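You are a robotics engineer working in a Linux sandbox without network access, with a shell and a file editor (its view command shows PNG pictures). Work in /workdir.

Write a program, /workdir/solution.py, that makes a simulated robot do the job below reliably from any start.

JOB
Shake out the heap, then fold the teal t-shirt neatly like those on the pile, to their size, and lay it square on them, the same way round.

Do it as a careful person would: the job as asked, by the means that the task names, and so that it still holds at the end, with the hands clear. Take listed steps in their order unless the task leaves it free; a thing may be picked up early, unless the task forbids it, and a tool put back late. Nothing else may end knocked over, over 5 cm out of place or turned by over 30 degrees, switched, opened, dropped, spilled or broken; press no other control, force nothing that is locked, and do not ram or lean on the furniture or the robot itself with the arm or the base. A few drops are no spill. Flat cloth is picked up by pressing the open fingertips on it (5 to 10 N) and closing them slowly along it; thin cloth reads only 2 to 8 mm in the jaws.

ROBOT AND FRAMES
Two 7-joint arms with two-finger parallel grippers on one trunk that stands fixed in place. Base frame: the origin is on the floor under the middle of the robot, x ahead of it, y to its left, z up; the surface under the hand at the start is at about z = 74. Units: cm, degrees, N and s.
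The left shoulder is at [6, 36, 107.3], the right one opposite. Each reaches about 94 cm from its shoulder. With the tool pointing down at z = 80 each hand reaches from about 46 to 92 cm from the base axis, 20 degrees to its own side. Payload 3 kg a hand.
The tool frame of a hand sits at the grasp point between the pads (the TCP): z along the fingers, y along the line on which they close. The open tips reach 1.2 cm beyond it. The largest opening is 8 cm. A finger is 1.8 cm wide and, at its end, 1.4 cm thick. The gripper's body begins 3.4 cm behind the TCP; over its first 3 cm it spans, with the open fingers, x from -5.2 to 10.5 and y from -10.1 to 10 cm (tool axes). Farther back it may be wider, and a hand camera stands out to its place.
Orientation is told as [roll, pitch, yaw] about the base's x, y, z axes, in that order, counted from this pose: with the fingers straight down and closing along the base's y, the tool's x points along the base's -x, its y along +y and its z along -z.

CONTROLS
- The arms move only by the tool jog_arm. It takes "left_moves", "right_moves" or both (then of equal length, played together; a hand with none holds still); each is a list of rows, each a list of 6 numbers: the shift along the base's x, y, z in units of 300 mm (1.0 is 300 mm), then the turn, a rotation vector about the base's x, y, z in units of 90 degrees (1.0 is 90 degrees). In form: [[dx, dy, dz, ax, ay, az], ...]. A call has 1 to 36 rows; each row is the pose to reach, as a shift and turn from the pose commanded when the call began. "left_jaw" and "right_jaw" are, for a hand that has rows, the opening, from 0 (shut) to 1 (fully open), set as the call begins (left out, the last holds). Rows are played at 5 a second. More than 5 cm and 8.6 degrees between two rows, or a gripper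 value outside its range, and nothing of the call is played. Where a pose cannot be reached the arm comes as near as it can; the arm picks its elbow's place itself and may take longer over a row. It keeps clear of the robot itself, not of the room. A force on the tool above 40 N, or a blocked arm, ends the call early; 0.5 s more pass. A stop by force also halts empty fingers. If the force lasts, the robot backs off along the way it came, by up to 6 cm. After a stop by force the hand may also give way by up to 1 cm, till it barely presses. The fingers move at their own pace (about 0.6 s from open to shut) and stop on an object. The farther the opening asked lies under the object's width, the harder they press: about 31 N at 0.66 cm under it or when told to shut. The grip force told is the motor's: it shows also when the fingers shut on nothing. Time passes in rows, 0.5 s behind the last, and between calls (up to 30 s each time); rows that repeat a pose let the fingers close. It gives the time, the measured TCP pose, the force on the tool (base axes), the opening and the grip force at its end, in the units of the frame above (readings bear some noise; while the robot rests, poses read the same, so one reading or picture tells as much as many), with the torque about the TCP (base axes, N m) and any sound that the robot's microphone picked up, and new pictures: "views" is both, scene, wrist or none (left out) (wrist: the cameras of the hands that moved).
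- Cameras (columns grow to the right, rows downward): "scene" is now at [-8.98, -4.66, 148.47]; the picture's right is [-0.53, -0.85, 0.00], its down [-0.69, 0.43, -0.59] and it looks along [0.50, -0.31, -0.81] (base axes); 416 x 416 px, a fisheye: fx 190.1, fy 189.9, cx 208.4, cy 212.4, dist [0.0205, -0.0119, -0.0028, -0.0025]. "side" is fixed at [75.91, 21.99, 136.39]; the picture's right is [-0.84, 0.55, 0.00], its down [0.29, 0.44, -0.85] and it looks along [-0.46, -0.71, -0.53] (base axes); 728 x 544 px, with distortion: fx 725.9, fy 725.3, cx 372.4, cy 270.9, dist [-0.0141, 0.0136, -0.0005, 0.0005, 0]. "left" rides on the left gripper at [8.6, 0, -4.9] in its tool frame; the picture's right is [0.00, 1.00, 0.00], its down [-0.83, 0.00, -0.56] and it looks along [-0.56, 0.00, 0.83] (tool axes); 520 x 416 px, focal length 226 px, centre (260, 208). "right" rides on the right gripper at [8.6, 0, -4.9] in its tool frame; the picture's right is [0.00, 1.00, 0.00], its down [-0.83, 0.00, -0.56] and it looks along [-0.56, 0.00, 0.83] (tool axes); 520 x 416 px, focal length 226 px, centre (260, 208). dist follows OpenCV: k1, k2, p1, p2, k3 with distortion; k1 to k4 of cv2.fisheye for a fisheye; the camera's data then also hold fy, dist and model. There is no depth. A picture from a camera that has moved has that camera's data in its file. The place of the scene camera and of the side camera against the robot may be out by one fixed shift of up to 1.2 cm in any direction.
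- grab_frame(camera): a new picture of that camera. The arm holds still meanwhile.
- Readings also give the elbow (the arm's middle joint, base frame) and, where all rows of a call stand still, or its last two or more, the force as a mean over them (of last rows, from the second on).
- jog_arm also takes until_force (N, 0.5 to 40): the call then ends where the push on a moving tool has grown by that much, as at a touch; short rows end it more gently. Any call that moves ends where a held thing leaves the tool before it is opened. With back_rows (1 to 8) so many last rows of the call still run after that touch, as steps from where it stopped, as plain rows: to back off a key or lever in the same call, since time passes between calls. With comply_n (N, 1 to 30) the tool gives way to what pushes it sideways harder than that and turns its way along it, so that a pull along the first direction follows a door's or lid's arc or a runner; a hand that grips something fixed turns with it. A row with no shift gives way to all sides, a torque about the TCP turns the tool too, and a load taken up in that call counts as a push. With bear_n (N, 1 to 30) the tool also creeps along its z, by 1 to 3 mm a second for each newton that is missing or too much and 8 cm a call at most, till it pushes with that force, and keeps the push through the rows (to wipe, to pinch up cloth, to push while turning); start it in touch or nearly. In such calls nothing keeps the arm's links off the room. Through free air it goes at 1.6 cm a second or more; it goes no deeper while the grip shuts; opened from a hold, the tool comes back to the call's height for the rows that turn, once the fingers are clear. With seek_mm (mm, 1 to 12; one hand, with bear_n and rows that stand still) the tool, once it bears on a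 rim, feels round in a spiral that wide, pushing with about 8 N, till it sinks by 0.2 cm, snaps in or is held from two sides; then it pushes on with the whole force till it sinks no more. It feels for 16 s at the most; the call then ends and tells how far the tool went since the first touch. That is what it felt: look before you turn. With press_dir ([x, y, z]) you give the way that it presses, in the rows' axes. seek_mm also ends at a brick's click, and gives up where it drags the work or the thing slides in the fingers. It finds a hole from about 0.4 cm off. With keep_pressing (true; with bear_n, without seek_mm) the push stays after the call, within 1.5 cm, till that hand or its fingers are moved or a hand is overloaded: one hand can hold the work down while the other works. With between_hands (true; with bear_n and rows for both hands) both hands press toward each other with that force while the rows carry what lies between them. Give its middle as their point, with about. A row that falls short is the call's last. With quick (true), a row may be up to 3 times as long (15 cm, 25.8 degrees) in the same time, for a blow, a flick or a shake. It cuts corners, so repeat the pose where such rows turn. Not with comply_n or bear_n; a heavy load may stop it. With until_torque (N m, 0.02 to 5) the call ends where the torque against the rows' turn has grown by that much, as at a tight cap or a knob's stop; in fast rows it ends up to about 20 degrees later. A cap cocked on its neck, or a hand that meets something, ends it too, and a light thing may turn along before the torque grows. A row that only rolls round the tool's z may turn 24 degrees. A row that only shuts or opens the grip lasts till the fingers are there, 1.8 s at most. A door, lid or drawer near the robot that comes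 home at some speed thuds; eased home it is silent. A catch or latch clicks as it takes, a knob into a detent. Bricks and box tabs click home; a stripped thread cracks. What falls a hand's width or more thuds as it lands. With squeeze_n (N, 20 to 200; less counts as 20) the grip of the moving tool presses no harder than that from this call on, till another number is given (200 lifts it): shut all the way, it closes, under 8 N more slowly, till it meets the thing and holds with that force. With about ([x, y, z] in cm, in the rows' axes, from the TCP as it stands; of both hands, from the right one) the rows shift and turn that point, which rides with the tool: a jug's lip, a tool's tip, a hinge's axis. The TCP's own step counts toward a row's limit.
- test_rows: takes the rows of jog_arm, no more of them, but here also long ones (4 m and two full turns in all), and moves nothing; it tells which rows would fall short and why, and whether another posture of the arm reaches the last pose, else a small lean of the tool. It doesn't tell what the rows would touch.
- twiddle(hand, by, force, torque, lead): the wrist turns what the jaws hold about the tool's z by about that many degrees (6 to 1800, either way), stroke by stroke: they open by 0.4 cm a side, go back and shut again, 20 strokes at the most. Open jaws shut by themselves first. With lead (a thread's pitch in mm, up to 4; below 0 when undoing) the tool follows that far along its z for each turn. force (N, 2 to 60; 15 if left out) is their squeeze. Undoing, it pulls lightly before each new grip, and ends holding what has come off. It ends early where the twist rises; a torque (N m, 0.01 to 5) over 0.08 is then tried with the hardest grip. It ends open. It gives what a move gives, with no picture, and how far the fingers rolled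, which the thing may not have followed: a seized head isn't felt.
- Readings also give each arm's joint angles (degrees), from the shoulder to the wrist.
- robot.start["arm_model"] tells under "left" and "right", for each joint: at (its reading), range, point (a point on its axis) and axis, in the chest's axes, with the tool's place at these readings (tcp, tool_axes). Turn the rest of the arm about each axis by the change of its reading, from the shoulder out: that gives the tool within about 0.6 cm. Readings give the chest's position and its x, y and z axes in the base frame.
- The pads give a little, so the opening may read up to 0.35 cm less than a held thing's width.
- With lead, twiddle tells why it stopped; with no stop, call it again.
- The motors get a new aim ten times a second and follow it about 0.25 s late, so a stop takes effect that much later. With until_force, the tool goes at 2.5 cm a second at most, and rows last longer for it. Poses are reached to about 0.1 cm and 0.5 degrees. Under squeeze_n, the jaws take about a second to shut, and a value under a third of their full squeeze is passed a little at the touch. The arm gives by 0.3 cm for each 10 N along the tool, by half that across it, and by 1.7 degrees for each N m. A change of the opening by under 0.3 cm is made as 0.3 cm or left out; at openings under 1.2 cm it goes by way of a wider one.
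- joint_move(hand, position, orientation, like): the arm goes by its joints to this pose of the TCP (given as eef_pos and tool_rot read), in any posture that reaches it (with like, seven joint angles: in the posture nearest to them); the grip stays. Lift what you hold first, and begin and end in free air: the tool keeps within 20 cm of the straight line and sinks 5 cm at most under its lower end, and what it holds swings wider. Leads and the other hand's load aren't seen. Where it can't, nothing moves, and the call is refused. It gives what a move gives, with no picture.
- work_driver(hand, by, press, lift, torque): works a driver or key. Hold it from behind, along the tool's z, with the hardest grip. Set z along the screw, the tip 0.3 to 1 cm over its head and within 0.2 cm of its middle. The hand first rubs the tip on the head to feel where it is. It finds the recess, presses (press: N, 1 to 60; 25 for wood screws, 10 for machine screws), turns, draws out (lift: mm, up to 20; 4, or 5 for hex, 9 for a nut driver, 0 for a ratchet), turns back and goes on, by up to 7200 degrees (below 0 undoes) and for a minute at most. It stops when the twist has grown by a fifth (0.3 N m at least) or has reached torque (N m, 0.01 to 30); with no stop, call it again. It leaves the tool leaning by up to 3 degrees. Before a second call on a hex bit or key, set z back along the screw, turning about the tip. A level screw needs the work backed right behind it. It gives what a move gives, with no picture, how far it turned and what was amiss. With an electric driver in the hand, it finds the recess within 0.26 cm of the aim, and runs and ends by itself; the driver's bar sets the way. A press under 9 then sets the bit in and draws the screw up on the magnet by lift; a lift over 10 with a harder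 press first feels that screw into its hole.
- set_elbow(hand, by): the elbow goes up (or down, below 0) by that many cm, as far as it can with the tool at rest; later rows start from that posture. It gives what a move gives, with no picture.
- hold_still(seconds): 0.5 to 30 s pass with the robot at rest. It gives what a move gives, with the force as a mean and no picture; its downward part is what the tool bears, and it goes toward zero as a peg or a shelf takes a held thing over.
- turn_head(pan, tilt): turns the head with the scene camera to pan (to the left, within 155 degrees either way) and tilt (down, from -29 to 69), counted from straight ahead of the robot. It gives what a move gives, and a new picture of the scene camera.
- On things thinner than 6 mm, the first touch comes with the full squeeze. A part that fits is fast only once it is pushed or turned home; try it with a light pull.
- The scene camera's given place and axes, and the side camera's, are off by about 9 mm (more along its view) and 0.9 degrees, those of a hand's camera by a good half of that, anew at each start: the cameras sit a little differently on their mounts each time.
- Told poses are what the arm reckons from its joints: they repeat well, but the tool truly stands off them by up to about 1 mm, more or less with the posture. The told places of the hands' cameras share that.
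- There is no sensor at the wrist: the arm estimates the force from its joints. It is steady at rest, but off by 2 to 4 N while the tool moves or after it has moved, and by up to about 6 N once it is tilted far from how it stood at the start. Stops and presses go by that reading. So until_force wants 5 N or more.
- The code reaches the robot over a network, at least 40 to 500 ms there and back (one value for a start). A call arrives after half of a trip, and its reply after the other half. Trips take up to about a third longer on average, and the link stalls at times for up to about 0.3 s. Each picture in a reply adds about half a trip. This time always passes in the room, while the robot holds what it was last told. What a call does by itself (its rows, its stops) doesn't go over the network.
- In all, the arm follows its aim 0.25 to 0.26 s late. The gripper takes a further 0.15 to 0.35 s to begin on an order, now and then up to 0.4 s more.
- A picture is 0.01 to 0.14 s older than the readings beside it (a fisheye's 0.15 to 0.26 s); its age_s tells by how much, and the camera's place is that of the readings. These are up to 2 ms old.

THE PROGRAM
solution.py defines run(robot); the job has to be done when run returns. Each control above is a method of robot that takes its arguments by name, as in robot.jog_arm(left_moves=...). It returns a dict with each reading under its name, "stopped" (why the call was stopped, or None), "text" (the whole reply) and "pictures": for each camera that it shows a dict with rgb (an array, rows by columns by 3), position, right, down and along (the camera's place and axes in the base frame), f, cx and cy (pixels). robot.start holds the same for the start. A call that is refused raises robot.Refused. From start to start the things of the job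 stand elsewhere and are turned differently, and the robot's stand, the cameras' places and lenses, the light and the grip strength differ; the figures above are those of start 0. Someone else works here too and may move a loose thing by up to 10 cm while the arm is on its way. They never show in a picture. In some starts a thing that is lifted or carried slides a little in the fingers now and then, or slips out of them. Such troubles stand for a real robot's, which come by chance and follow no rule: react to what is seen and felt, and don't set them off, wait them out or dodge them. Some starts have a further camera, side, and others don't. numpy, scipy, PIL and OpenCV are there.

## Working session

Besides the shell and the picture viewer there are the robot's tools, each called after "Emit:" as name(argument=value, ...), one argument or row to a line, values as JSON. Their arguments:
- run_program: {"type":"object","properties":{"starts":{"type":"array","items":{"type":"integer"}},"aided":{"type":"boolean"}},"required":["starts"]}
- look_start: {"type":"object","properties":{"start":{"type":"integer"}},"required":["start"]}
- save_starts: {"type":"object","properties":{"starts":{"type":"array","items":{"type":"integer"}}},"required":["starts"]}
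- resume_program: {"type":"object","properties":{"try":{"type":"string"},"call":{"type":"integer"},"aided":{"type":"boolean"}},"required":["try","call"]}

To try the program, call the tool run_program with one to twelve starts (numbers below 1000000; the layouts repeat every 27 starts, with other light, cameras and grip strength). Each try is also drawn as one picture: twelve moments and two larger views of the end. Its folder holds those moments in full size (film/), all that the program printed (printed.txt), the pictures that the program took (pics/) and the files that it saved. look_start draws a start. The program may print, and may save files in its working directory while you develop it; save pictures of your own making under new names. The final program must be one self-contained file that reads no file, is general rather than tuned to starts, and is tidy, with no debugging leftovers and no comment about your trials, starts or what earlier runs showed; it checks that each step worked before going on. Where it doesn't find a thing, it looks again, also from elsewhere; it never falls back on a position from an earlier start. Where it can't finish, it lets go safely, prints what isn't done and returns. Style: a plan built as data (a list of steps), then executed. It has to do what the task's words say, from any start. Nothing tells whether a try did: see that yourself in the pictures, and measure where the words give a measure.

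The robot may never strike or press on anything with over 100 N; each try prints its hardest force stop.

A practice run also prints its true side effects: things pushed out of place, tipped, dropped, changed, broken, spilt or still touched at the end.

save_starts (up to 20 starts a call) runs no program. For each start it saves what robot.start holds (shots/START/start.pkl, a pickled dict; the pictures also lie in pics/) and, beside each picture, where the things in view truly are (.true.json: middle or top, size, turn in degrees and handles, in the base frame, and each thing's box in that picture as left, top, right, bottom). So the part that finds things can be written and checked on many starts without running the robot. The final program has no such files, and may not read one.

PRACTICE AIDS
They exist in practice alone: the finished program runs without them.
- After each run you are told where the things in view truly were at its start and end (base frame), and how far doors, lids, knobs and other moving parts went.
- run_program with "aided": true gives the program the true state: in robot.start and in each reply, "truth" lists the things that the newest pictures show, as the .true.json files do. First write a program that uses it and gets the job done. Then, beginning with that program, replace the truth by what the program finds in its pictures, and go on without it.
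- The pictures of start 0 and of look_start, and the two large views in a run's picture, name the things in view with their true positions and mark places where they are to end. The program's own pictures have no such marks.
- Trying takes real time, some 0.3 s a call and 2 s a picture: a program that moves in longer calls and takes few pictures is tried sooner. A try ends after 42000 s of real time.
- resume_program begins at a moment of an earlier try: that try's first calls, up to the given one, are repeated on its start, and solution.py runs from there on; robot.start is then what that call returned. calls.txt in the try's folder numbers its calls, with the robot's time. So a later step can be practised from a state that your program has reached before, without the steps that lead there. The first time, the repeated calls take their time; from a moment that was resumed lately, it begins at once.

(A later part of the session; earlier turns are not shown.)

```bash
cd /workdir; sed -n 355,665p dev/main.py
```

```text
    gap, reach = 2.5, axis - 5
    for other in hanging_tips(first):
        lengths = np.linalg.lstsq(np.c_[ray, -other], first.position - second.position, rcond=None)[0]
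        apart = distance(second.position + lengths[0] * ray, first.position + lengths[1] * other)
        if apart < gap and abs(lengths[0] - axis) < 14:
            gap, reach = apart, lengths[0]
    return second.position + reach * ray


# ---------------------------------------------------------------- moving

class Arms:
    """The robot, with its latest readings and pictures."""

    def __init__(self, robot):
        self.robot, self.readings, self.cameras = robot, robot.start, {}
        self.camera_errors = {hand: np.zeros(3) for hand in HANDS}

    def call(self, control, **arguments):
        self.readings = getattr(self.robot, control)(**arguments)
        pictures = self.readings.get("pictures") or {}
        self.cameras = {hand: Camera(pictures[hand], self.camera_errors[hand]) for hand in HANDS if hand in pictures}

    def position(self, hand):
        return np.array(self.readings[hand + "_eef_pos"], float)

    def pose(self, hand):
        turn = Rotation.from_euler("xyz", self.readings[hand + "_tool_rot"], degrees=True)
        return self.position(hand), turn.as_matrix() @ TOOL_DOWN

    def holds(self, hand):
        return CLOTH_IN_JAWS[0] < self.readings[hand + "_opening"] < CLOTH_IN_JAWS[1]

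    def span(self):
        return distance(self.position("left"), self.position("right"))

    def clear_elbow(self):
        """Raises the right elbow if it has swung over towards the left arm."""
        base = SHOULDER["right"][:2]
        arm = Frame(base, heading_of(self.position("right")[:2] - base))
        if arm.local(self.readings["right_elbow"][:2])[1] > 4.5:
            self.call("set_elbow", hand="right", by=15)

    def unwind(self, hand, position, tilt):
        """Takes an empty hand to a place by its joints, into the posture that it began in."""
        try:
            self.call("joint_move", hand=hand, position=list(map(float, position)), orientation=[0, tilt, 0],
                      like=list(self.robot.start[hand + "_joint angles"]))
        except self.robot.Refused as refusal:
            print(f"The {hand} arm keeps its posture: {refusal}")

    def jog(self, rows, jaw, options):
        """Plays poses for one or both hands in one call."""
        arguments = dict(options)
        for hand, poses in rows.items():
            position, rotation = self.pose(hand)
            arguments[hand + "_moves"] = [[*map(float, (place - position) / 30),
                                           *map(float, turn_between(rotation, turn) / 90)]
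                                          for place, turn in poses]
            if max(map(step_between, [(position, rotation)] + poses, poses)) > 4.9:
                arguments["quick"] = True
            if jaw is not None:
                arguments[hand + "_jaw"] = jaw
        self.call("jog_arm", **arguments)

    def follow(self, rows, jaw, options):
        """Plays poses, goes on where a row fell short, and checks that no hold was lost."""
        holding = [hand for hand in rows if self.holds(hand) and jaw is None]
        by_feel = "bear_n" in options or "until_force" in options
        shortfalls = 0
        while True:
            count = len(next(iter(rows.values())))
            played = min(count, 36)
            self.jog({hand: poses[:played] for hand, poses in rows.items()}, jaw, options)
            if any(not self.holds(hand) for hand in holding):
                raise Setback("the shirt slipped out of the fingers")
            if by_feel:
                return
            if self.readings.get("stopped"):
                raise Setback(f"the arm was stopped ({self.readings['stopped']})")
            off = np.max([[step_between(self.pose(hand), pose) for pose in poses[:played]]
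                          for hand, poses in rows.items()], axis=0)
            if off[-1] < 2.5 and played == count:
                return
            if off[-1] >= 2.5:
                shortfalls += 1
                if shortfalls > 3:
                    raise Setback("an arm cannot reach where it should go")
                self.clear_elbow()
                played = min(int(off.argmin()) + 1, count - 1)
            rest = Motion(self, *rows).to(speed=8, ramp=1, **{hand: poses[played] for hand, poses in rows.items()})
            rows = {hand: rest.poses[hand][1:] + poses[played + 1:] for hand, poses in rows.items()}


def step_between(start, end, degrees_per_cm=1.72):
    """The length of a step between two poses, be it a shift or a turn."""
    return max(distance(start[0], end[0]), np.linalg.norm(turn_between(start[1], end[1])) / degrees_per_cm)


def eased(hand, position, rotation):
    """Leans the hand where its wrist would come too near to its own shoulder."""
    for _ in range(40):
        fingers = rotation[:, 2]
        wrist = position - 20.7 * fingers - SHOULDER[hand]
        axis = np.cross(wrist, fingers)
        if math.hypot(wrist @ fingers, np.linalg.norm(axis) - 8.8) >= 23:
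            break
        rotation = Rotation.from_rotvec(0.02 * unit(axis)).as_matrix() @ rotation
    return position, rotation


class Motion:
    """A chain of poses, one a row, for one hand or both."""

    def __init__(self, arms, *hands):
        self.arms = arms
        self.poses = {hand: [arms.pose(hand)] for hand in hands or HANDS}

    def to(self, speed=11, ramp=2.5, **targets):
        """Goes through one pose or a list of them for each hand; a rotation of None is kept.

        The speed is in cm a row. It builds up and dies down over `ramp` rows, which leaves
        hanging cloth at rest if that is the time of one swing.
        """
        targets = {hand: way if isinstance(way, list) else [way] for hand, way in targets.items()}
        legs = max(map(len, targets.values()))
        ways = {}
        for hand, poses in self.poses.items():
            way = ways[hand] = [poses[-1]]
            for position, rotation in targets.get(hand, []):
                way.append((np.array(position, float), way[-1][1] if rotation is None else rotation))
            way += [way[-1]] * (legs + 1 - len(way))
        lengths = [max(1e-3, *(step_between(way[i], way[i + 1], 2 if speed > 4.8 else 1.7) for way in ways.values()))
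                   for i in range(legs)]
        run = np.r_[0, np.cumsum(lengths)]
        count = math.ceil(run[-1] / speed)
        window = np.clip(ramp - np.arange(math.ceil(ramp)), 0, 1) / ramp
        marks = np.clip(np.arange(1, count + len(window))[:, None] - np.arange(len(window)), 0, count)
        marks = marks / count * run[-1]
        for hand, way in ways.items():
            positions = [np.interp(marks, run, column) @ window for column in np.transpose([p for p, _ in way])]
            rotations = Slerp(run, Rotation.from_matrix([r for _, r in way]))(np.minimum(marks @ window, run[-1]))
            self.poses[hand] += zip(np.transpose(positions), rotations.as_matrix())
        return self

    def through(self, *stations, **pace):
        """Goes through stations that each give a pose for every hand."""
        return self.to(**{hand: [station[hand] for station in stations] for hand in self.poses}, **pace)

    def rise(self, height, **pace):
        return self.to(**{hand: (poses[-1][0] + [0, 0, height], None) for hand, poses in self.poses.items()}, **pace)

    def back(self, length, **pace):
        """Draws the fingers back along themselves."""
        return self.to(**{hand: (poses[-1][0] - length * poses[-1][1][:, 2], None)
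                          for hand, poses in self.poses.items()}, **pace)

    def shake(self, height):
        for poses in self.poses.values():
            position, rotation = poses[-1]
            poses += [(position + [0, 0, height], rotation), (position, rotation)] * 2
        return self

    def wait(self, rows):
        for poses in self.poses.values():
            poses += [poses[-1]] * rows
        return self

    def play(self, jaw=None, **options):
        rows = {hand: [eased(hand, *pose) for pose in poses[1:]] for hand, poses in self.poses.items()}
        self.arms.follow(rows, jaw, options)


# ---------------------------------------------------------------- handling cloth

LOOK_TILT = 15
LOOK_DOWN = aim(0, -LOOK_TILT)
LEFT_PARKED = ([40, 24, 116], LOOK_DOWN)


def pinch(arms, poses, via=None, inward=0.0):
    """Pinches up flat cloth with each hand at its pose, which is given on the cloth's surface.

    A hand that comes up empty tries again, harder and nearer to the other hand by `inward`.
    """
    def above(height, hands):
        return {hand: (poses[hand][0] + [0, 0, FINGERTIP + height], poses[hand][1]) for hand in hands}

    hands = list(poses)
    stations = ([via] if via else []) + [above(9, hands)]
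    Motion(arms, *hands).through(*stations).through(above(1.1, hands), speed=4, ramp=2).wait(1).play(jaw=1)
    for force in (8, 11, 12):
        Motion(arms, *hands).wait(8).play(bear_n=force)
        Motion(arms, *hands).wait(1).play(jaw=0, bear_n=force)
        hands = [hand for hand in poses if not arms.holds(hand)]
        if not hands:
            return
        if inward:
            between = unit(poses["left"][0] - poses["right"][0])
            poses = {hand: (place - SIDE[hand] * inward * between, turn) for hand, (place, turn) in poses.items()}
        Motion(arms, *hands).rise(2, speed=2, ramp=1).wait(2).through(above(1.1, hands), speed=3, ramp=1).play(jaw=1)
    raise Setback("the fingers did not get hold of the cloth")


def tauten(arms, most, force):
    """Draws the hands apart till the cloth between them is taut, and gives their distance."""
    if most > 0.5:
        goal = arms.position("right") + most * unit(arms.position("right") - arms.position("left"))
        Motion(arms, "right").to(speed=0.5, ramp=1, right=(goal, None)).play(until_force=force)
    return arms.span()


def let_go(arms, *hands, back):
    """Opens the hands a little and draws them out of the cloth."""
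    return Motion(arms, *hands).wait(3).back(back, speed=4 if back < 6 else 11)


def look_down(arms, motion, **places):
    """Ends a motion with the hands' cameras above some places, and takes their pictures."""
    motion.to(**{hand: (place, LOOK_DOWN) for hand, place in places.items()}).wait(1).play(jaw=0.45, views="wrist")
    return arms.cameras


def search(arms, hand, places, locate, camera=None):
    """Looks for something in a picture at hand, then from each of the places; None if in vain."""
    found = locate(camera) if camera else None
    for place in places:
        if found:
            break
        found = locate(look_down(arms, Motion(arms, hand), **{hand: place})[hand])
    return found


def hang_pose(height):
    azimuth, tilt = np.interp(height, [145, 166], [70, 80]), np.interp(height, [112, 145, 166], [0, 55, 80])
    return at(HANG_AXIS, height), grip(np.interp(height, [112, 145], [80, azimuth]), azimuth, tilt)


def watch_pose(azimuth):
    """Where the left hand looks at the lower end of the hanging shirt."""
    return at(HANG_AXIS - 27 * along(azimuth), 100), aim(azimuth, 60)


def hand_over(job):
    """Passes what the left hand holds to the right hand, by way of the top of the pile."""
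    arms, spot = job.arms, job.pile.point(-3, -2)
    if arms.position("right")[1] > -60:
        look_down(arms, Motion(arms, "right").rise(8), right=[48, -68, 122])
    slanted = aim(-70, 40)
    height = min(arms.position("left")[2], 125)
    Motion(arms, "left").to(speed=7, left=[([40, -34, height], slanted), ([40, -34, 92], None),
                                           (at(spot, 86), None), (at(spot, PILE_TOP + 2.5), None)]).play()
    let_go(arms, "left", back=7).to(left=LEFT_PARKED).play(jaw=0.45)
    trail = heading_of(spot - [40, -40])
    pinch(arms, {"right": (at(spot - 2.5 * along(trail), PILE_TOP + 0.3), grip(trail))})


def pick_up(job):
    """Pinches the shirt where it sticks out most; if it lies wholly on the pile, there."""
    arms, pile = job.arms, job.pile
    tips = search(arms, "right", [[54, -50, 122], [50, -78, 130], [48, -40, 134]],
                  lambda camera: locate_tips(TopView(camera, TABLE + 0.7, pile), pile))
    if tips:
        tip = tips[job.missed_tips % len(tips)]
        pose = at(tip.origin, TABLE), grip((tip.heading + 30) % 180 - 30)
    elif job.near_pile:
        pose = at(pile.point(9, -9), PILE_TOP + 1), grip(pile.heading + 90)
    else:
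        raise Setback("the shirt is nowhere to be seen")
    try:
        pinch(arms, {"right": pose})
    except Setback:
        job.missed_tips += 1
        raise


def cross_line(pile):
    """Where the spread shirt's middle is to lie: just clear of the pile, in reach of both hands."""
    frame = Frame([max(62, pile.origin[0] + 3), 0], SPREAD_HEADING)
    corners = [pile.point(end * pile.length / 2, -pile.width / 2) for end in (-1, 1)]
    return Frame(frame.point(frame.local(corners)[:, 0].max() + SPREAD_GAP, 0), SPREAD_HEADING)


def lay_sideways(job, span):
    """Hangs the shirt by one side, shakes it and lays it down, moving away from the robot.

    The hands begin at a hem corner (left) and a shoulder (right), `span` apart on the cloth.
    This turns over a shirt that was taken by its near side.
    """
    arms, pile = job.arms, job.pile
    line = cross_line(pile)
    shoulder = pile.length + SHOULDER_HOLD[0] + 2
    hem, side = 2 * HALF_BODY - 4, HALF_BODY + SHOULDER_HOLD[1] - TUCK

    def station(out_left, out_right, up_left=0, up_right=0, lean=20):
        left, right = hem - out_left + up_left, side - out_right + up_right
        run = math.sqrt(span ** 2 - (left - right) ** 2 - (out_left - out_right) ** 2)
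        return {"left": (at(line.point(shoulder - run, out_left - HALF_BODY), TABLE + left), grip(line.heading, -40, lean)),
                "right": (at(line.point(shoulder, out_right - HALF_BODY), TABLE + right), grip(line.heading + 10, -35, lean))}

    lifted = {"left": ([42, -14, 106], grip(-80, -60, 30)), "right": ([54, -60, 102], grip(-60))}
    Motion(arms).through(lifted, station(14, 10, 26, 25)).shake(9).through(station(-2, -13, 15, 3), ramp=CALM).play()
    span = tauten(arms, 5, 5) - 0.3
    Motion(arms).through(station(-3, -3, 1), station(33, 33, 1, lean=25), station(38, 39.5, 3, 3, lean=28),
                         speed=4, ramp=3).wait(1).play()
    cameras = look_down(arms, let_go(arms, back=6), left=LEFT_PARKED[0], right=at(line.point(22, -6), 124))
    return cameras["right"], Frame(line.point(pile.length, 0), line.heading)


# ---------------------------------------------------------------- the steps
```

Emit:
run_program(
  starts=[0,2,17,9,1,4,7,10,13,14,18,21],
  aided=true,
)

```text
start 0: the program ran to its end; ended at 110 s after 37 calls; force stops 0; side effects: none; picture: runs/026_start0/film.png
truly, at the start (base frame, cm): teal t-shirt middle [58.0, -39.7, 78.4], its own corners (two of the hem, then the upper outer ends) [[48.6, -40.5, 74.4], [59.1, -37.9, 74.2], [50.0, -52.3, 75.2], [51.1, -33.8, 74.1]], the middle of its top edge [68.9, -42.9, 74.5], 12% lying open; folded teal t-shirt middle [53.8, -6.5, 76.9], turned -87.0 degrees; folded teal t-shirt middle [55.4, -5.8, 74.9], turned -90.0 degrees
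truly, at the end (base frame, cm): teal t-shirt middle [58.0, -39.7, 78.4], its own corners (two of the hem, then the upper outer ends) [[48.6, -40.5, 74.4], [59.1, -37.9, 74.2], [50.0, -52.3, 75.2], [51.1, -33.8, 74.1]], the middle of its top edge [68.9, -42.9, 74.5], 12% lying open; folded teal t-shirt middle [53.8, -6.5, 76.9], turned -87.0 degrees; folded teal t-shirt middle [55.4, -5.8, 74.9], turned -90.0 degrees
The shirt lies folded on the pile.

start 2: the program ran to its end; ended at 107 s after 37 calls; force stops 0; side effects: none; picture: runs/026_start2/film.png
truly, at the start (base frame, cm): teal t-shirt middle [58.0, -39.7, 78.4], its own corners (two of the hem, then the upper outer ends) [[48.6, -40.5, 74.4], [59.1, -37.9, 74.2], [50.0, -52.3, 75.2], [51.1, -33.8, 74.1]], the middle of its top edge [68.9, -42.9, 74.5], 12% lying open; folded teal t-shirt middle [47.5, -12.5, 76.9], turned -89.0 degrees; folded teal t-shirt middle [49.2, -12.0, 74.9], turned -92.0 degrees
truly, at the end (base frame, cm): teal t-shirt middle [58.0, -39.7, 78.4], its own corners (two of the hem, then the upper outer ends) [[48.6, -40.5, 74.4], [59.1, -37.9, 74.2], [50.0, -52.3, 75.2], [51.1, -33.8, 74.1]], the middle of its top edge [68.9, -42.9, 74.5], 12% lying open; folded teal t-shirt middle [47.5, -12.5, 76.9], turned -89.0 degrees; folded teal t-shirt middle [49.2, -12.0, 74.9], turned -92.0 degrees
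The shirt lies folded on the pile.

start 17: the program ran to its end; ended at 109 s after 37 calls; force stops 0; side effects: none; picture: runs/026_start17/film.png
truly, at the start (base frame, cm): teal t-shirt middle [58.0, -39.7, 78.4], its own corners (two of the hem, then the upper outer ends) [[48.6, -40.5, 74.4], [59.1, -37.9, 74.2], [50.0, -52.3, 75.2], [51.1, -33.8, 74.1]], the middle of its top edge [68.9, -42.9, 74.5], 12% lying open; folded teal t-shirt middle [57.9, -9.8, 76.9], turned -99.0 degrees; folded teal t-shirt middle [59.5, -9.8, 74.9], turned -101.0 degrees
truly, at the end (base frame, cm): teal t-shirt middle [58.0, -39.7, 78.4], its own corners (two of the hem, then the upper outer ends) [[48.6, -40.5, 74.4], [59.1, -37.9, 74.2], [50.0, -52.3, 75.2], [51.1, -33.8, 74.1]], the middle of its top edge [68.9, -42.9, 74.5], 12% lying open; folded teal t-shirt middle [57.9, -9.8, 76.9], turned -99.0 degrees; folded teal t-shirt middle [59.5, -9.8, 74.9], turned -101.0 degrees
The shirt lies folded on the pile.

start 9: the program ran to its end; ended at 107 s after 37 calls; force stops 0; side effects: none; picture: runs/026_start9/film.png
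truly, at the start (base frame, cm): teal t-shirt middle [58.0, -39.7, 78.4], its own corners (two of the hem, then the upper outer ends) [[48.6, -40.5, 74.4], [59.1, -37.9, 74.2], [50.0, -52.3, 75.2], [51.1, -33.8, 74.1]], the middle of its top edge [68.9, -42.9, 74.5], 12% lying open; folded teal t-shirt middle [45.4, -12.9, 76.9], turned -89.0 degrees; folded teal t-shirt middle [47.1, -12.3, 74.9], turned -91.0 degrees
truly, at the end (base frame, cm): teal t-shirt middle [58.0, -39.7, 78.4], its own corners (two of the hem, then the upper outer ends) [[48.6, -40.5, 74.4], [59.1, -37.9, 74.2], [50.0, -52.3, 75.2], [51.1, -33.8, 74.1]], the middle of its top edge [68.9, -42.9, 74.5], 12% lying open; folded teal t-shirt middle [45.4, -12.9, 76.9], turned -89.0 degrees; folded teal t-shirt middle [47.1, -12.3, 74.9], turned -91.0 degrees
The shirt lies folded on the pile.

start 1: the program ran to its end; ended at 117 s after 39 calls; force stops 0; side effects: none; picture: runs/026_start1/film.png
truly, at the start (base frame, cm): teal t-shirt middle [58.0, -39.7, 78.4], its own corners (two of the hem, then the upper outer ends) [[48.6, -40.5, 74.4], [59.1, -37.9, 74.2], [50.0, -52.3, 75.2], [51.1, -33.8, 74.1]], the middle of its top edge [68.9, -42.9, 74.5], 12% lying open; folded teal t-shirt middle [43.2, -10.6, 76.9], turned -89.0 degrees; folded teal t-shirt middle [44.9, -10.1, 74.9], turned -91.0 degrees
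truly, at the end (base frame, cm): teal t-shirt middle [58.0, -39.7, 78.4], its own corners (two of the hem, then the upper outer ends) [[48.6, -40.5, 74.4], [59.1, -37.9, 74.2], [50.0, -52.3, 75.2], [51.1, -33.8, 74.1]], the middle of its top edge [68.9, -42.9, 74.5], 12% lying open; folded teal t-shirt middle [43.2, -10.6, 76.9], turned -89.0 degrees; folded teal t-shirt middle [44.9, -10.1, 74.9], turned -91.0 degrees
The shirt lies folded on the pile.

start 4: the program ran to its end; ended at 106 s after 37 calls; force stops 0; side effects: none; picture: runs/026_start4/film.png
truly, at the start (base frame, cm): teal t-shirt middle [58.0, -39.7, 78.4], its own corners (two of the hem, then the upper outer ends) [[48.6, -40.5, 74.4], [59.1, -37.9, 74.2], [50.0, -52.3, 75.2], [51.1, -33.8, 74.1]], the middle of its top edge [68.9, -42.9, 74.5], 12% lying open; folded teal t-shirt middle [48.2, -10.5, 76.9], turned -100.0 degrees; folded teal t-shirt middle [49.7, -10.3, 74.9], turned -103.0 degrees
truly, at the end (base frame, cm): teal t-shirt middle [58.0, -39.7, 78.4], its own corners (two of the hem, then the upper outer ends) [[48.6, -40.5, 74.4], [59.1, -37.9, 74.2], [50.0, -52.3, 75.2], [51.1, -33.8, 74.1]], the middle of its top edge [68.9, -42.9, 74.5], 12% lying open; folded teal t-shirt middle [48.2, -10.5, 76.9], turned -100.0 degrees; folded teal t-shirt middle [49.7, -10.3, 74.9], turned -103.0 degrees
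The shirt lies folded on the pile.

start 7: the program ran to its end; ended at 102 s after 37 calls; force stops 0; side effects: none; picture: runs/026_start7/film.png
truly, at the start (base frame, cm): teal t-shirt middle [58.0, -39.7, 78.4], its own corners (two of the hem, then the upper outer ends) [[48.6, -40.5, 74.4], [59.1, -37.9, 74.2], [50.0, -52.3, 75.2], [51.1, -33.8, 74.1]], the middle of its top edge [68.9, -42.9, 74.5], 12% lying open; folded teal t-shirt middle [55.7, -12.6, 76.9], turned -82.0 degrees; folded teal t-shirt middle [57.1, -11.2, 74.9], turned -85.0 degrees
truly, at the end (base frame, cm): teal t-shirt middle [58.0, -39.7, 78.4], its own corners (two of the hem, then the upper outer ends) [[48.6, -40.5, 74.4], [59.1, -37.9, 74.2], [50.0, -52.3, 75.2], [51.1, -33.8, 74.1]], the middle of its top edge [68.9, -42.9, 74.5], 12% lying open; folded teal t-shirt middle [55.7, -12.6, 76.9], turned -82.0 degrees; folded teal t-shirt middle [57.1, -11.2, 74.9], turned -85.0 degrees
The shirt lies folded on the pile.

start 10: the program ran to its end; ended at 134 s after 44 calls; force stops 0; side effects: none; picture: runs/026_start10/film.png
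truly, at the start (base frame, cm): teal t-shirt middle [58.0, -39.7, 78.4], its own corners (two of the hem, then the upper outer ends) [[48.6, -40.5, 74.4], [59.1, -37.9, 74.2], [50.0, -52.3, 75.2], [51.1, -33.8, 74.1]], the middle of its top edge [68.9, -42.9, 74.5], 12% lying open; folded teal t-shirt middle [56.2, -10.0, 76.9], turned -91.0 degrees; folded teal t-shirt middle [57.9, -9.8, 74.9], turned -94.0 degrees
truly, at the end (base frame, cm): teal t-shirt middle [58.0, -39.7, 78.4], its own corners (two of the hem, then the upper outer ends) [[48.6, -40.5, 74.4], [59.1, -37.9, 74.2], [50.0, -52.3, 75.2], [51.1, -33.8, 74.1]], the middle of its top edge [68.9, -42.9, 74.5], 12% lying open; folded teal t-shirt middle [56.2, -10.0, 76.9], turned -91.0 degrees; folded teal t-shirt middle [57.9, -9.8, 74.9], turned -94.0 degrees
The shirt lies folded on the pile.

start 13: the program ran to its end; ended at 105 s after 37 calls; force stops 0; side effects: none; picture: runs/026_start13/film.png
truly, at the start (base frame, cm): teal t-shirt middle [58.0, -39.7, 78.4], its own corners (two of the hem, then the upper outer ends) [[48.6, -40.5, 74.4], [59.1, -37.9, 74.2], [50.0, -52.3, 75.2], [51.1, -33.8, 74.1]], the middle of its top edge [68.9, -42.9, 74.5], 12% lying open; folded teal t-shirt middle [44.2, -8.2, 76.9], turned -93.0 degrees; folded teal t-shirt middle [45.9, -8.3, 74.9], turned -96.0 degrees; purple patch plug middle [56.5, 31.4, 74.6], turned 90.0 degrees
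truly, at the end (base frame, cm): teal t-shirt middle [58.0, -39.7, 78.4], its own corners (two of the hem, then the upper outer ends) [[48.6, -40.5, 74.4], [59.1, -37.9, 74.2], [50.0, -52.3, 75.2], [51.1, -33.8, 74.1]], the middle of its top edge [68.9, -42.9, 74.5], 12% lying open; folded teal t-shirt middle [44.2, -8.2, 76.9], turned -93.0 degrees; folded teal t-shirt middle [45.9, -8.3, 74.9], turned -96.0 degrees
The shirt lies folded on the pile.

start 14: the program ran to its end; ended at 103 s after 37 calls; force stops 0; side effects: none; picture: runs/026_start14/film.png
truly, at the start (base frame, cm): teal t-shirt middle [58.0, -39.7, 78.4], its own corners (two of the hem, then the upper outer ends) [[48.6, -40.5, 74.4], [59.1, -37.9, 74.2], [50.0, -52.3, 75.2], [51.1, -33.8, 74.1]], the middle of its top edge [68.9, -42.9, 74.5], 12% lying open; folded teal t-shirt middle [54.0, -10.8, 76.9], turned -95.0 degrees; folded teal t-shirt middle [55.7, -11.1, 74.9], turned -98.0 degrees
truly, at the end (base frame, cm): teal t-shirt middle [58.0, -39.7, 78.4], its own corners (two of the hem, then the upper outer ends) [[48.6, -40.5, 74.4], [59.1, -37.9, 74.2], [50.0, -52.3, 75.2], [51.1, -33.8, 74.1]], the middle of its top edge [68.9, -42.9, 74.5], 12% lying open; folded teal t-shirt middle [54.0, -10.8, 76.9], turned -95.0 degrees; folded teal t-shirt middle [55.7, -11.1, 74.9], turned -98.0 degrees
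The shirt lies folded on the pile.

start 18: the program ran to its end; ended at 122 s after 37 calls; force stops 0; side effects: none; picture: runs/026_start18/film.png
truly, at the start (base frame, cm): teal t-shirt middle [58.0, -39.7, 78.4], its own corners (two of the hem, then the upper outer ends) [[48.6, -40.5, 74.4], [59.1, -37.9, 74.2], [50.0, -52.3, 75.2], [51.1, -33.8, 74.1]], the middle of its top edge [68.9, -42.9, 74.5], 12% lying open; folded teal t-shirt middle [50.5, -7.0, 76.9], turned -91.0 degrees; folded teal t-shirt middle [52.2, -6.9, 74.9], turned -94.0 degrees; purple patch plug middle [56.5, 31.4, 74.6], turned 90.0 degrees
truly, at the end (base frame, cm): teal t-shirt middle [58.0, -39.7, 78.4], its own corners (two of the hem, then the upper outer ends) [[48.6, -40.5, 74.4], [59.1, -37.9, 74.2], [50.0, -52.3, 75.2], [51.1, -33.8, 74.1]], the middle of its top edge [68.9, -42.9, 74.5], 12% lying open; folded teal t-shirt middle [50.5, -7.0, 76.9], turned -91.0 degrees; folded teal t-shirt middle [52.2, -6.9, 74.9], turned -94.0 degrees
The shirt lies folded on the pile.

start 21: the program ran to its end; ended at 104 s after 37 calls; force stops 0; side effects: none; picture: runs/026_start21/film.png
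truly, at the start (base frame, cm): teal t-shirt middle [58.0, -39.7, 78.4], its own corners (two of the hem, then the upper outer ends) [[48.6, -40.5, 74.4], [59.1, -37.9, 74.2], [50.0, -52.3, 75.2], [51.1, -33.8, 74.1]], the middle of its top edge [68.9, -42.9, 74.5], 12% lying open; folded teal t-shirt middle [49.9, -7.7, 76.9], turned -90.0 degrees; folded teal t-shirt middle [51.6, -7.3, 74.9], turned -92.0 degrees
truly, at the end (base frame, cm): teal t-shirt middle [58.0, -39.7, 78.4], its own corners (two of the hem, then the upper outer ends) [[48.6, -40.5, 74.4], [59.1, -37.9, 74.2], [50.0, -52.3, 75.2], [51.1, -33.8, 74.1]], the middle of its top edge [68.9, -42.9, 74.5], 12% lying open; folded teal t-shirt middle [49.9, -7.7, 76.9], turned -90.0 degrees; folded teal t-shirt middle [51.6, -7.3, 74.9], turned -92.0 degrees
The shirt lies folded on the pile.
```

```bash
cd /workdir; grep -E 'SHORT|REFUSED|PRINT Try' runs/026_start*/log.txt | cut -c1-400; echo; for k in 0 1; do grep -E '^#|^ +J|STEP' runs/026_start$k/log.txt | sed -n '/STEP spread/,$p' | cut -c1-220; done
```

```text
runs/026_start1/log.txt:   SHORT ['left hand out of reach, approached as far as the arm can: row 5 (row 5: the arm would meet the other arm; short by 7.1 cm and 3.0 degrees)']

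STEP spread
#18 pinch<spread t=48.8 w=7  | l [35.95, -17.98, 92.02] F[-0.1, 0.5, -1.8] o7.99 | r [56.31, -57.16, 93.04] F[0.0, 0.2, -0.6] o7.99
      J [39.3, 22.4, 27.2, 134.3, 27.2, -16.6, -32.9] e[ 18.  21. 134.] [-19.6, 10.8, -3.3, 127.4, 1.5, 41.9, 13.1] e[ 19. -41. 137.]
#19 pinch<spread t=51.1 w=6  | l [35.95, -17.98, 92.02] F[-0.2, 0.4, -1.8] o7.99 | r [56.31, -57.16, 93.04] F[-0.1, 0.3, -0.5] o7.99
      J [39.3, 22.4, 27.2, 134.3, 27.2, -16.6, -32.9] e[ 18.  21. 134.] [-19.6, 10.8, -3.3, 127.4, 1.5, 41.9, 13.1] e[ 19. -41. 137.]
#20 pinch<spread t=52.1 w=3  | l [35.95, -17.98, 92.02] F[-0.2, 0.4, -1.8] o7.99 | r [56.31, -57.15, 92.92] F[0.2, 0.5, -0.4] o7.99
      J [39.3, 22.4, 27.2, 134.4, 27.2, -16.7, -32.9] e[ 18.  21. 134.] [-19.6, 10.9, -3.3, 127.4, 1.5, 41.8, 13.1] e[ 19. -41. 137.]
#21 lay_sideways<spread t=56.8 w=10  | l [35.69, -5.63, 134.45] F[0.2, 0.3, -0.8] o7.99 | r [20.25, -55.46, 129.37] F[1.0, -1.9, -0.6] o7.99
      J [52.4, -17.5, 3.2, 103.2, -4.2, 75.2, -39.1] e[  5.  37. 140.] [-32.3, -68.4, -10.9, 140.0, -9.0, 88.0, 45.3] e[-17. -23. 126.]
#22 tauten<tauten t=59.5 w=8  | l [35.71, -5.59, 134.45] F[-0.2, -0.3, -1.0] o7.99 | r [18.82, -60.15, 128.91] F[2.2, -0.8, 0.6] o7.99
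      J [52.3, -17.6, 3.2, 103.2, -4.2, 75.2, -39.2] e[  5.  37. 140.] [-32.0, -65.0, -17.0, 138.4, -12.9, 85.5, 41.4] e[-17. -25. 128.]
#23 lay_sideways<spread t=64.7 w=12  | l [76.05, -3.19, 82.38] F[-1.9, 0.4, -2.3] o7.99 | r [72.64, -60.02, 92.92] F[1.1, -0.3, -0.6] o7.99
      J [29.7, 54.6, 0.0, 81.5, 16.1, 16.9, -79.7] e[ 33.  21. 119.] [-20.1, 28.6, -0.7, 109.7, -24.9, 15.8, 87.0] e[ 27. -44. 131.]
#24 look_down<lay_sideways t=68.2 w=10  | l [40.0, 23.92, 116.01] F[2.3, -0.5, 0.8] o7.99 | r [51.51, -50.4, 124.09] F[-0.1, 0.0, -0.7] o7.99
      J [45.2, -29.2, -22.9, 130.2, -4.6, 90.4, 26.7] e[  2.  44. 139.] [-40.5, -5.2, 23.4, 96.9, -2.3, 102.1, -17.4] e[ 12. -37. 140.]
STEP fold_across
#25 pinch<fold_across t=71.7 w=8  | l [39.99, -27.88, 93.07] F[0.2, -0.1, -0.8] o7.99 | r [75.4, -30.98, 93.01] F[0.5, 0.4, -1.3] o7.99
      J [69.4, 36.2, -6.9, 89.4, -8.0, 48.5, 64.1] e[ 16.  13. 128.] [-18.8, 32.1, 25.9, 101.8, -24.4, 39.1, 24.6] e[ 29. -40. 130.]
#26 pinch<fold_across t=74.0 w=6  | l [39.99, -27.86, 92.95] F[0.1, -0.5, -0.3] o7.99 | r [75.41, -30.98, 93.01] F[0.7, 0.5, -1.3] o7.99
      J [69.4, 36.3, -6.8, 89.4, -8.0, 48.4, 64.1] e[ 16.  13. 128.] [-18.8, 32.1, 25.9, 101.8, -24.4, 39.1, 24.6] e[ 29. -40. 130.]
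#27 pinch<fold_across t=74.8 w=2  | l [40.01, -27.89, 93.05] F[0.3, -0.4, -0.6] o7.99 | r [75.4, -30.98, 93.01] F[0.5, 0.4, -1.3] o7.99
      J [69.4, 36.2, -6.8, 89.4, -8.0, 48.5, 64.1] e[ 16.  13. 128.] [-18.8, 32.1, 25.9, 101.7, -24.4, 39.2, 24.6] e[ 29. -40. 130.]
#28 fold_across t=77.8 w=6  | l [38.48, -37.23, 102.98] F[-0.2, 1.0, -3.0] o7.99 | r [75.27, -40.47, 103.02] F[1.4, 0.3, -0.9] o7.99
      J [56.8, 33.7, 11.2, 93.0, 9.4, 13.6, 54.9] e[ 18.  15. 129.] [-49.0, 30.5, 47.5, 99.4, 4.1, 47.1, -2.7] e[ 24. -48. 132.]
#29 fold_across t=81.3 w=8  | l [41.28, -9.44, 82.04] F[-0.5, -0.6, -1.5] o7.99 | r [77.18, -12.65, 81.98] F[1.7, 0.6, -0.9] o7.99
      J [57.3, 26.2, -4.9, 131.8, -2.1, 6.3, 51.1] e[ 18.  18. 132.] [-0.6, 50.7, 21.1, 88.8, -20.4, 29.3, 33.7] e[ 35. -33. 121.]
#30 look_down<fold_across t=85.4 w=10  | l [36.0, 13.99, 110.01] F[0.5, -0.2, -0.5] o7.99 | r [55.16, -32.33, 119.99] F[0.3, -0.8, -1.4] o7.99
      J [49.4, -25.1, -15.2, 137.4, 2.2, 79.3, 35.6] e[  4.  42. 139.] [-23.9, -2.6, 27.1, 100.0, 1.9, 97.3, 3.1] e[ 13. -35. 139.]
STEP fold_sides
#31 pinch<fold_sides t=88.6 w=8  | l [47.06, -11.43, 81.94] F[-0.6, 0.3, -0.8] o7.99 | r [45.03, -34.47, 92.96] F[1.1, -0.7, -0.8] o7.99
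      J [53.1, 32.9, -4.3, 114.1, 20.7, 27.6, -63.2] e[ 21.  17. 129.] [-29.8, -14.5, 31.2, 156.2, 28.9, 39.1, 72.5] e[  7. -32. 140.]
#32 pinch<fold_sides t=90.9 w=5  | l [47.04, -11.44, 82.06] F[-0.7, 0.7, -1.5] o7.99 | r [45.0, -34.47, 93.08] F[0.7, -0.6, -0.9] o7.99
      J [53.2, 32.8, -4.4, 114.1, 20.6, 27.7, -63.1] e[ 21.  17. 129.] [-29.8, -14.7, 31.2, 156.1, 28.9, 39.3, 72.5] e[  7. -32. 140.]
#33 pinch<fold_sides t=91.8 w=3  | l [47.05, -11.45, 81.96] F[-0.9, 0.8, -1.2] o7.99 | r [45.02, -34.48, 92.95] F[0.4, 0.0, -0.7] o7.99
      J [53.1, 32.9, -4.3, 114.1, 20.6, 27.6, -63.1] e[ 21.  17. 129.] [-29.8, -14.5, 31.2, 156.2, 28.9, 39.1, 72.5] e[  7. -32. 140.]
#34 fold_sides t=97.7 w=13  | l [39.08, -13.26, 129.01] F[-0.3, 0.6, -1.7] o7.99 | r [63.36, -12.17, 128.99] F[0.7, 0.8, 0.7] o7.99
      J [54.5, -11.1, 0.0, 109.7, 9.2, 51.0, 55.8] e[  7.  34. 140.] [-17.9, 21.7, 43.4, 65.9, 12.2, 98.6, 20.6] e[ 24. -36. 134.]
#35 fold_sides t=101.8 w=10  | l [37.89, 11.69, 103.47] F[-1.6, -0.7, 0.9] o7.99 | r [62.08, 12.84, 103.46] F[-0.1, 0.1, -0.1] o7.99
      J [43.3, -30.3, -6.6, 158.5, -4.0, 37.4, 43.4] e[  0.  43. 139.] [6.8, 41.8, 40.8, 77.2, 0.2, 62.4, 33.3] e[ 31. -28. 127.]
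#36 fold_sides t=105.5 w=8  | l [39.68, -18.66, 84.02] F[0.1, 1.2, -1.7] o7.99 | r [63.11, -17.61, 92.99] F[0.0, 1.7, -1.1] o7.99
      J [59.9, 35.9, 1.2, 101.8, -18.9, 48.2, 76.3] e[ 19.  14. 128.] [-30.5, 30.4, 44.7, 111.5, 12.9, 53.0, -2.9] e[ 27. -42. 132.]
#37 look_down<fold_sides t=109.8 w=11  | l [32.05, 24.05, 112.05] F[0.5, -0.3, -0.8] o7.99 | r [55.79, -8.45, 118.07] F[0.0, 0.1, -0.3] o7.99
      J [41.1, -41.9, -16.1, 146.0, -3.4, 88.2, 30.4] e[ -4.  48. 136.] [-14.1, 14.6, 47.1, 86.9, -2.7, 95.7, 33.3] e[ 20. -33. 136.]
STEP inspect
STEP spread
#18 pinch<spread t=47.7 w=6  | l [35.95, -18.01, 92.01] F[0.3, -1.4, -0.5] o8.0 | r [56.32, -57.17, 93.03] F[-1.4, -0.3, 0.7] o8.0
      J [39.8, 22.2, 26.0, 134.6, 24.1, -16.4, -29.9] e[ 18.  21. 134.] [52.2, 53.3, -83.2, 122.4, 60.3, 66.6, -24.6] e[ 28. -20. 125.]
#19 pinch<spread t=49.9 w=4  | l [35.96, -18.01, 92.01] F[0.4, -1.4, -0.3] o8.0 | r [56.32, -57.2, 92.93] F[-1.2, -0.6, 1.1] o8.0
      J [39.7, 22.2, 26.0, 134.6, 24.1, -16.4, -29.9] e[ 18.  21. 134.] [52.1, 53.3, -83.0, 122.4, 60.4, 66.5, -24.6] e[ 28. -20. 125.]
#20 pinch<spread t=50.8 w=2  | l [35.96, -18.01, 92.01] F[0.3, -1.7, -0.7] o8.0 | r [56.33, -57.17, 93.04] F[-1.0, 0.0, 0.3] o8.0
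      J [39.7, 22.2, 26.0, 134.6, 24.1, -16.4, -29.9] e[ 18.  21. 134.] [52.2, 53.3, -83.2, 122.4, 60.3, 66.6, -24.6] e[ 28. -20. 125.]
#21 lay_sideways<spread t=57.8 w=15  | l [35.38, -9.92, 134.43] F[1.3, -0.4, 0.2] o8.0 | r [19.87, -59.69, 129.29] F[1.3, -0.1, 1.8] o8.0
      J [-15.3, -26.7, 56.2, 96.4, 21.6, 78.5, -53.7] e[ -2.  27. 138.] [70.5, 65.0, -163.1, 135.4, 33.9, 98.0, -8.1] e[ 17. -13. 128.]
#22 tauten<tauten t=60.5 w=6  | l [35.35, -9.92, 134.44] F[1.2, -0.6, 0.3] o8.0 | r [18.47, -64.46, 128.86] F[0.0, 1.4, 2.2] o8.0
      J [-15.3, -26.7, 56.2, 96.4, 21.6, 78.5, -53.7] e[ -2.  27. 138.] [67.8, 57.7, -161.6, 133.3, 33.8, 93.3, -11.2] e[ 17. -16. 131.]
#23 lay_sideways<spread t=66.3 w=13  | l [75.67, -7.6, 82.42] F[0.9, -0.9, -0.4] o8.0 | r [72.22, -64.34, 86.88] F[-0.9, -0.6, 2.6] o8.0
      J [17.0, 60.5, 19.1, 74.0, -24.3, 21.4, -51.7] e[ 35.  24. 116.] [36.5, 75.2, -72.1, 100.0, 93.1, 45.2, 17.5] e[ 36. -24. 113.]
#24 look_down<lay_sideways t=69.8 w=11  | l [39.97, 23.89, 116.01] F[-0.6, -1.3, 0.0] o8.0 | r [51.13, -54.74, 123.95] F[-1.7, 0.9, 2.9] o8.0
      J [4.5, -26.9, 10.5, 130.0, 7.9, 91.0, 12.2] e[ -1.  35. 139.] [58.7, 40.1, -107.9, 93.3, 26.7, 109.0, -49.8] e[ 22. -24. 133.]
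STEP fold_across
#25 pinch<fold_across t=75.1 w=14  | l [39.79, -9.02, 97.48] F[0.4, -0.7, 0.1] o8.0 | r [67.9, -40.93, 96.37] F[-1.2, 1.3, 0.9] o8.0
      J [-14.5, 25.5, 71.6, 121.2, -30.9, 53.7, 71.6] e[ 23.  32. 135.] [50.7, 32.8, -61.2, 111.0, 36.0, 53.3, -24.2] e[ 25. -25. 132.]
#26 clear_elbow<pinch:set_elbow t=76.6 w=4  | l [39.81, -9.03, 97.47] F[0.7, -0.4, 0.1] o8.0 | r [67.86, -40.99, 96.38] F[-1.0, 2.0, -0.1] o8.0
      J [-14.5, 25.5, 71.5, 121.1, -30.9, 53.7, 71.5] e[ 23.  32. 135.] [31.6, 21.9, -38.6, 112.4, 17.8, 47.8, -12.8] e[ 24. -31. 134.]
#27 pinch<fold_across t=79.1 w=7  | l [39.62, -32.03, 93.02] F[0.2, -0.5, 0.8] o8.0 | r [75.0, -35.16, 93.03] F[-0.4, 0.7, 2.4] o8.0
      J [35.9, 53.2, 45.4, 74.3, -51.0, 65.7, 84.0] e[ 26.  14. 122.] [30.2, 32.7, -32.4, 103.3, 25.2, 38.5, -9.8] e[ 28. -28. 130.]
#28 pinch<fold_across t=81.4 w=5  | l [39.61, -32.03, 93.01] F[0.4, -0.7, 0.7] o8.0 | r [75.0, -35.17, 93.03] F[-0.3, 0.4, 2.5] o8.0
      J [35.9, 53.2, 45.4, 74.3, -51.0, 65.7, 84.0] e[ 26.  14. 122.] [30.2, 32.7, -32.4, 103.3, 25.2, 38.5, -9.8] e[ 28. -28. 130.]
#29 pinch<fold_across t=82.2 w=3  | l [39.61, -32.04, 93.02] F[0.3, -0.6, 0.9] o8.0 | r [74.99, -35.17, 92.94] F[-0.4, 0.7, 2.9] o8.0
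      J [35.9, 53.2, 45.4, 74.3, -51.0, 65.7, 83.9] e[ 26.  14. 122.] [30.1, 32.8, -32.3, 103.3, 25.3, 38.4, -9.9] e[ 28. -28. 130.]
#30 fold_across t=85.1 w=6  | l [38.1, -41.32, 102.84] F[0.1, -0.5, -1.3] o8.0 | r [74.82, -44.56, 102.93] F[0.7, 2.2, 2.3] o8.0
      J [30.4, 54.0, 51.1, 77.8, -55.8, 28.0, 94.0] e[ 27.  16. 122.] [7.5, 25.3, -23.6, 95.5, 42.8, 59.4, -27.5] e[ 27. -37. 133.]
#31 fold_across t=88.5 w=9  | l [41.02, -13.6, 82.02] F[0.6, -1.1, -0.9] o8.0 | r [76.96, -16.72, 81.93] F[-0.1, 1.2, 1.2] o8.0
      J [10.3, 40.3, 41.8, 119.1, -66.6, 26.3, 97.3] e[ 30.  26. 127.] [32.1, 48.4, -19.6, 91.4, 36.8, 31.4, -3.1] e[ 32. -23. 122.]
#32 look_down<fold_across t=92.9 w=14  | l [35.87, 13.97, 109.98] F[-1.2, -0.3, 1.5] o8.0 | r [54.69, -36.71, 120.09] F[-0.9, 0.7, -0.3] o8.0
      J [-78.9, 48.7, 124.4, 136.0, -25.4, 86.5, 63.8] e[ 17.  55. 132.] [40.0, -4.3, -39.1, 101.0, -2.6, 97.4, 1.0] e[ 12. -37. 139.]
STEP fold_sides
#33 pinch<fold_sides t=96.0 w=7  | l [46.66, -15.66, 85.98] F[0.7, -0.7, 0.0] o8.0 | r [44.64, -38.77, 92.97] F[-1.4, 2.8, 2.6] o8.0
      J [-6.6, 62.6, 67.1, 104.1, -64.0, 53.4, -9.8] e[ 36.  32. 119.] [24.4, -15.4, -32.9, 157.5, 3.0, 35.7, 85.4] e[  6. -41. 140.]
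#34 pinch<fold_sides t=98.2 w=6  | l [46.65, -15.64, 86.09] F[0.4, -0.2, 0.4] o8.0 | r [44.63, -38.79, 92.97] F[-1.5, 2.7, 2.5] o8.0
      J [-6.7, 62.5, 67.2, 104.1, -63.9, 53.5, -9.9] e[ 36.  32. 119.] [24.3, -15.4, -32.9, 157.5, 2.9, 35.7, 85.4] e[  6. -41. 140.]
#35 pinch<fold_sides t=99.1 w=2  | l [46.65, -15.64, 86.09] F[0.4, -0.3, 0.2] o8.0 | r [44.63, -38.8, 93.08] F[-1.9, 2.0, 2.2] o8.0
      J [-6.7, 62.5, 67.2, 104.1, -63.9, 53.5, -9.9] e[ 36.  32. 119.] [24.2, -15.6, -32.8, 157.5, 2.8, 35.9, 85.5] e[  6. -41. 140.]
#36 fold_sides t=105.0 w=13  | l [28.03, -16.45, 128.97] F[0.2, 0.1, -1.1] o8.0 | r [52.39, -16.34, 128.94] F[-2.8, 3.4, 2.2] o8.0
      J [-56.2, 24.9, 132.9, 113.7, -25.1, 53.5, 86.9] e[ 16.  40. 138.] [49.3, -9.1, -33.4, 97.5, 21.5, 93.3, 14.5] e[ 11. -38. 140.]
#37 fold_sides t=108.8 w=11  | l [27.92, 8.67, 103.75] F[0.1, 0.2, 0.5] o8.0 | r [52.23, 8.75, 103.62] F[-2.0, 2.8, 2.8] o8.0
      J [-85.1, 55.0, 136.2, 162.6, -48.0, 57.3, 87.9] e[ 14.  58. 130.] [60.0, 16.5, -23.9, 106.2, 39.4, 58.1, 13.6] e[ 17. -24. 135.]
#38 fold_sides t=112.5 w=8  | l [28.4, -22.01, 81.95] F[-0.3, -0.5, 1.1] o8.0 | r [52.02, -21.93, 93.09] F[-1.4, 5.9, 1.7] o8.0
      J [-70.4, -46.1, 138.3, 104.4, 22.6, 48.1, 58.6] e[  2.   9. 125.] [40.8, 6.5, -32.8, 134.6, 43.0, 55.6, -24.7] e[ 17. -32. 138.]
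#39 look_down<fold_sides t=117.0 w=14  | l [31.99, 24.01, 111.96] F[-0.9, -0.2, 1.1] o8.0 | r [45.05, -12.36, 118.02] F[-2.5, 2.5, -0.4] o8.0
      J [-94.1, 64.9, 133.9, 144.1, -27.5, 98.6, 61.7] e[ 10.  63. 126.] [47.5, -10.8, -17.8, 112.2, 4.3, 91.3, 29.8] e[  9. -36. 140.]
STEP inspect
```

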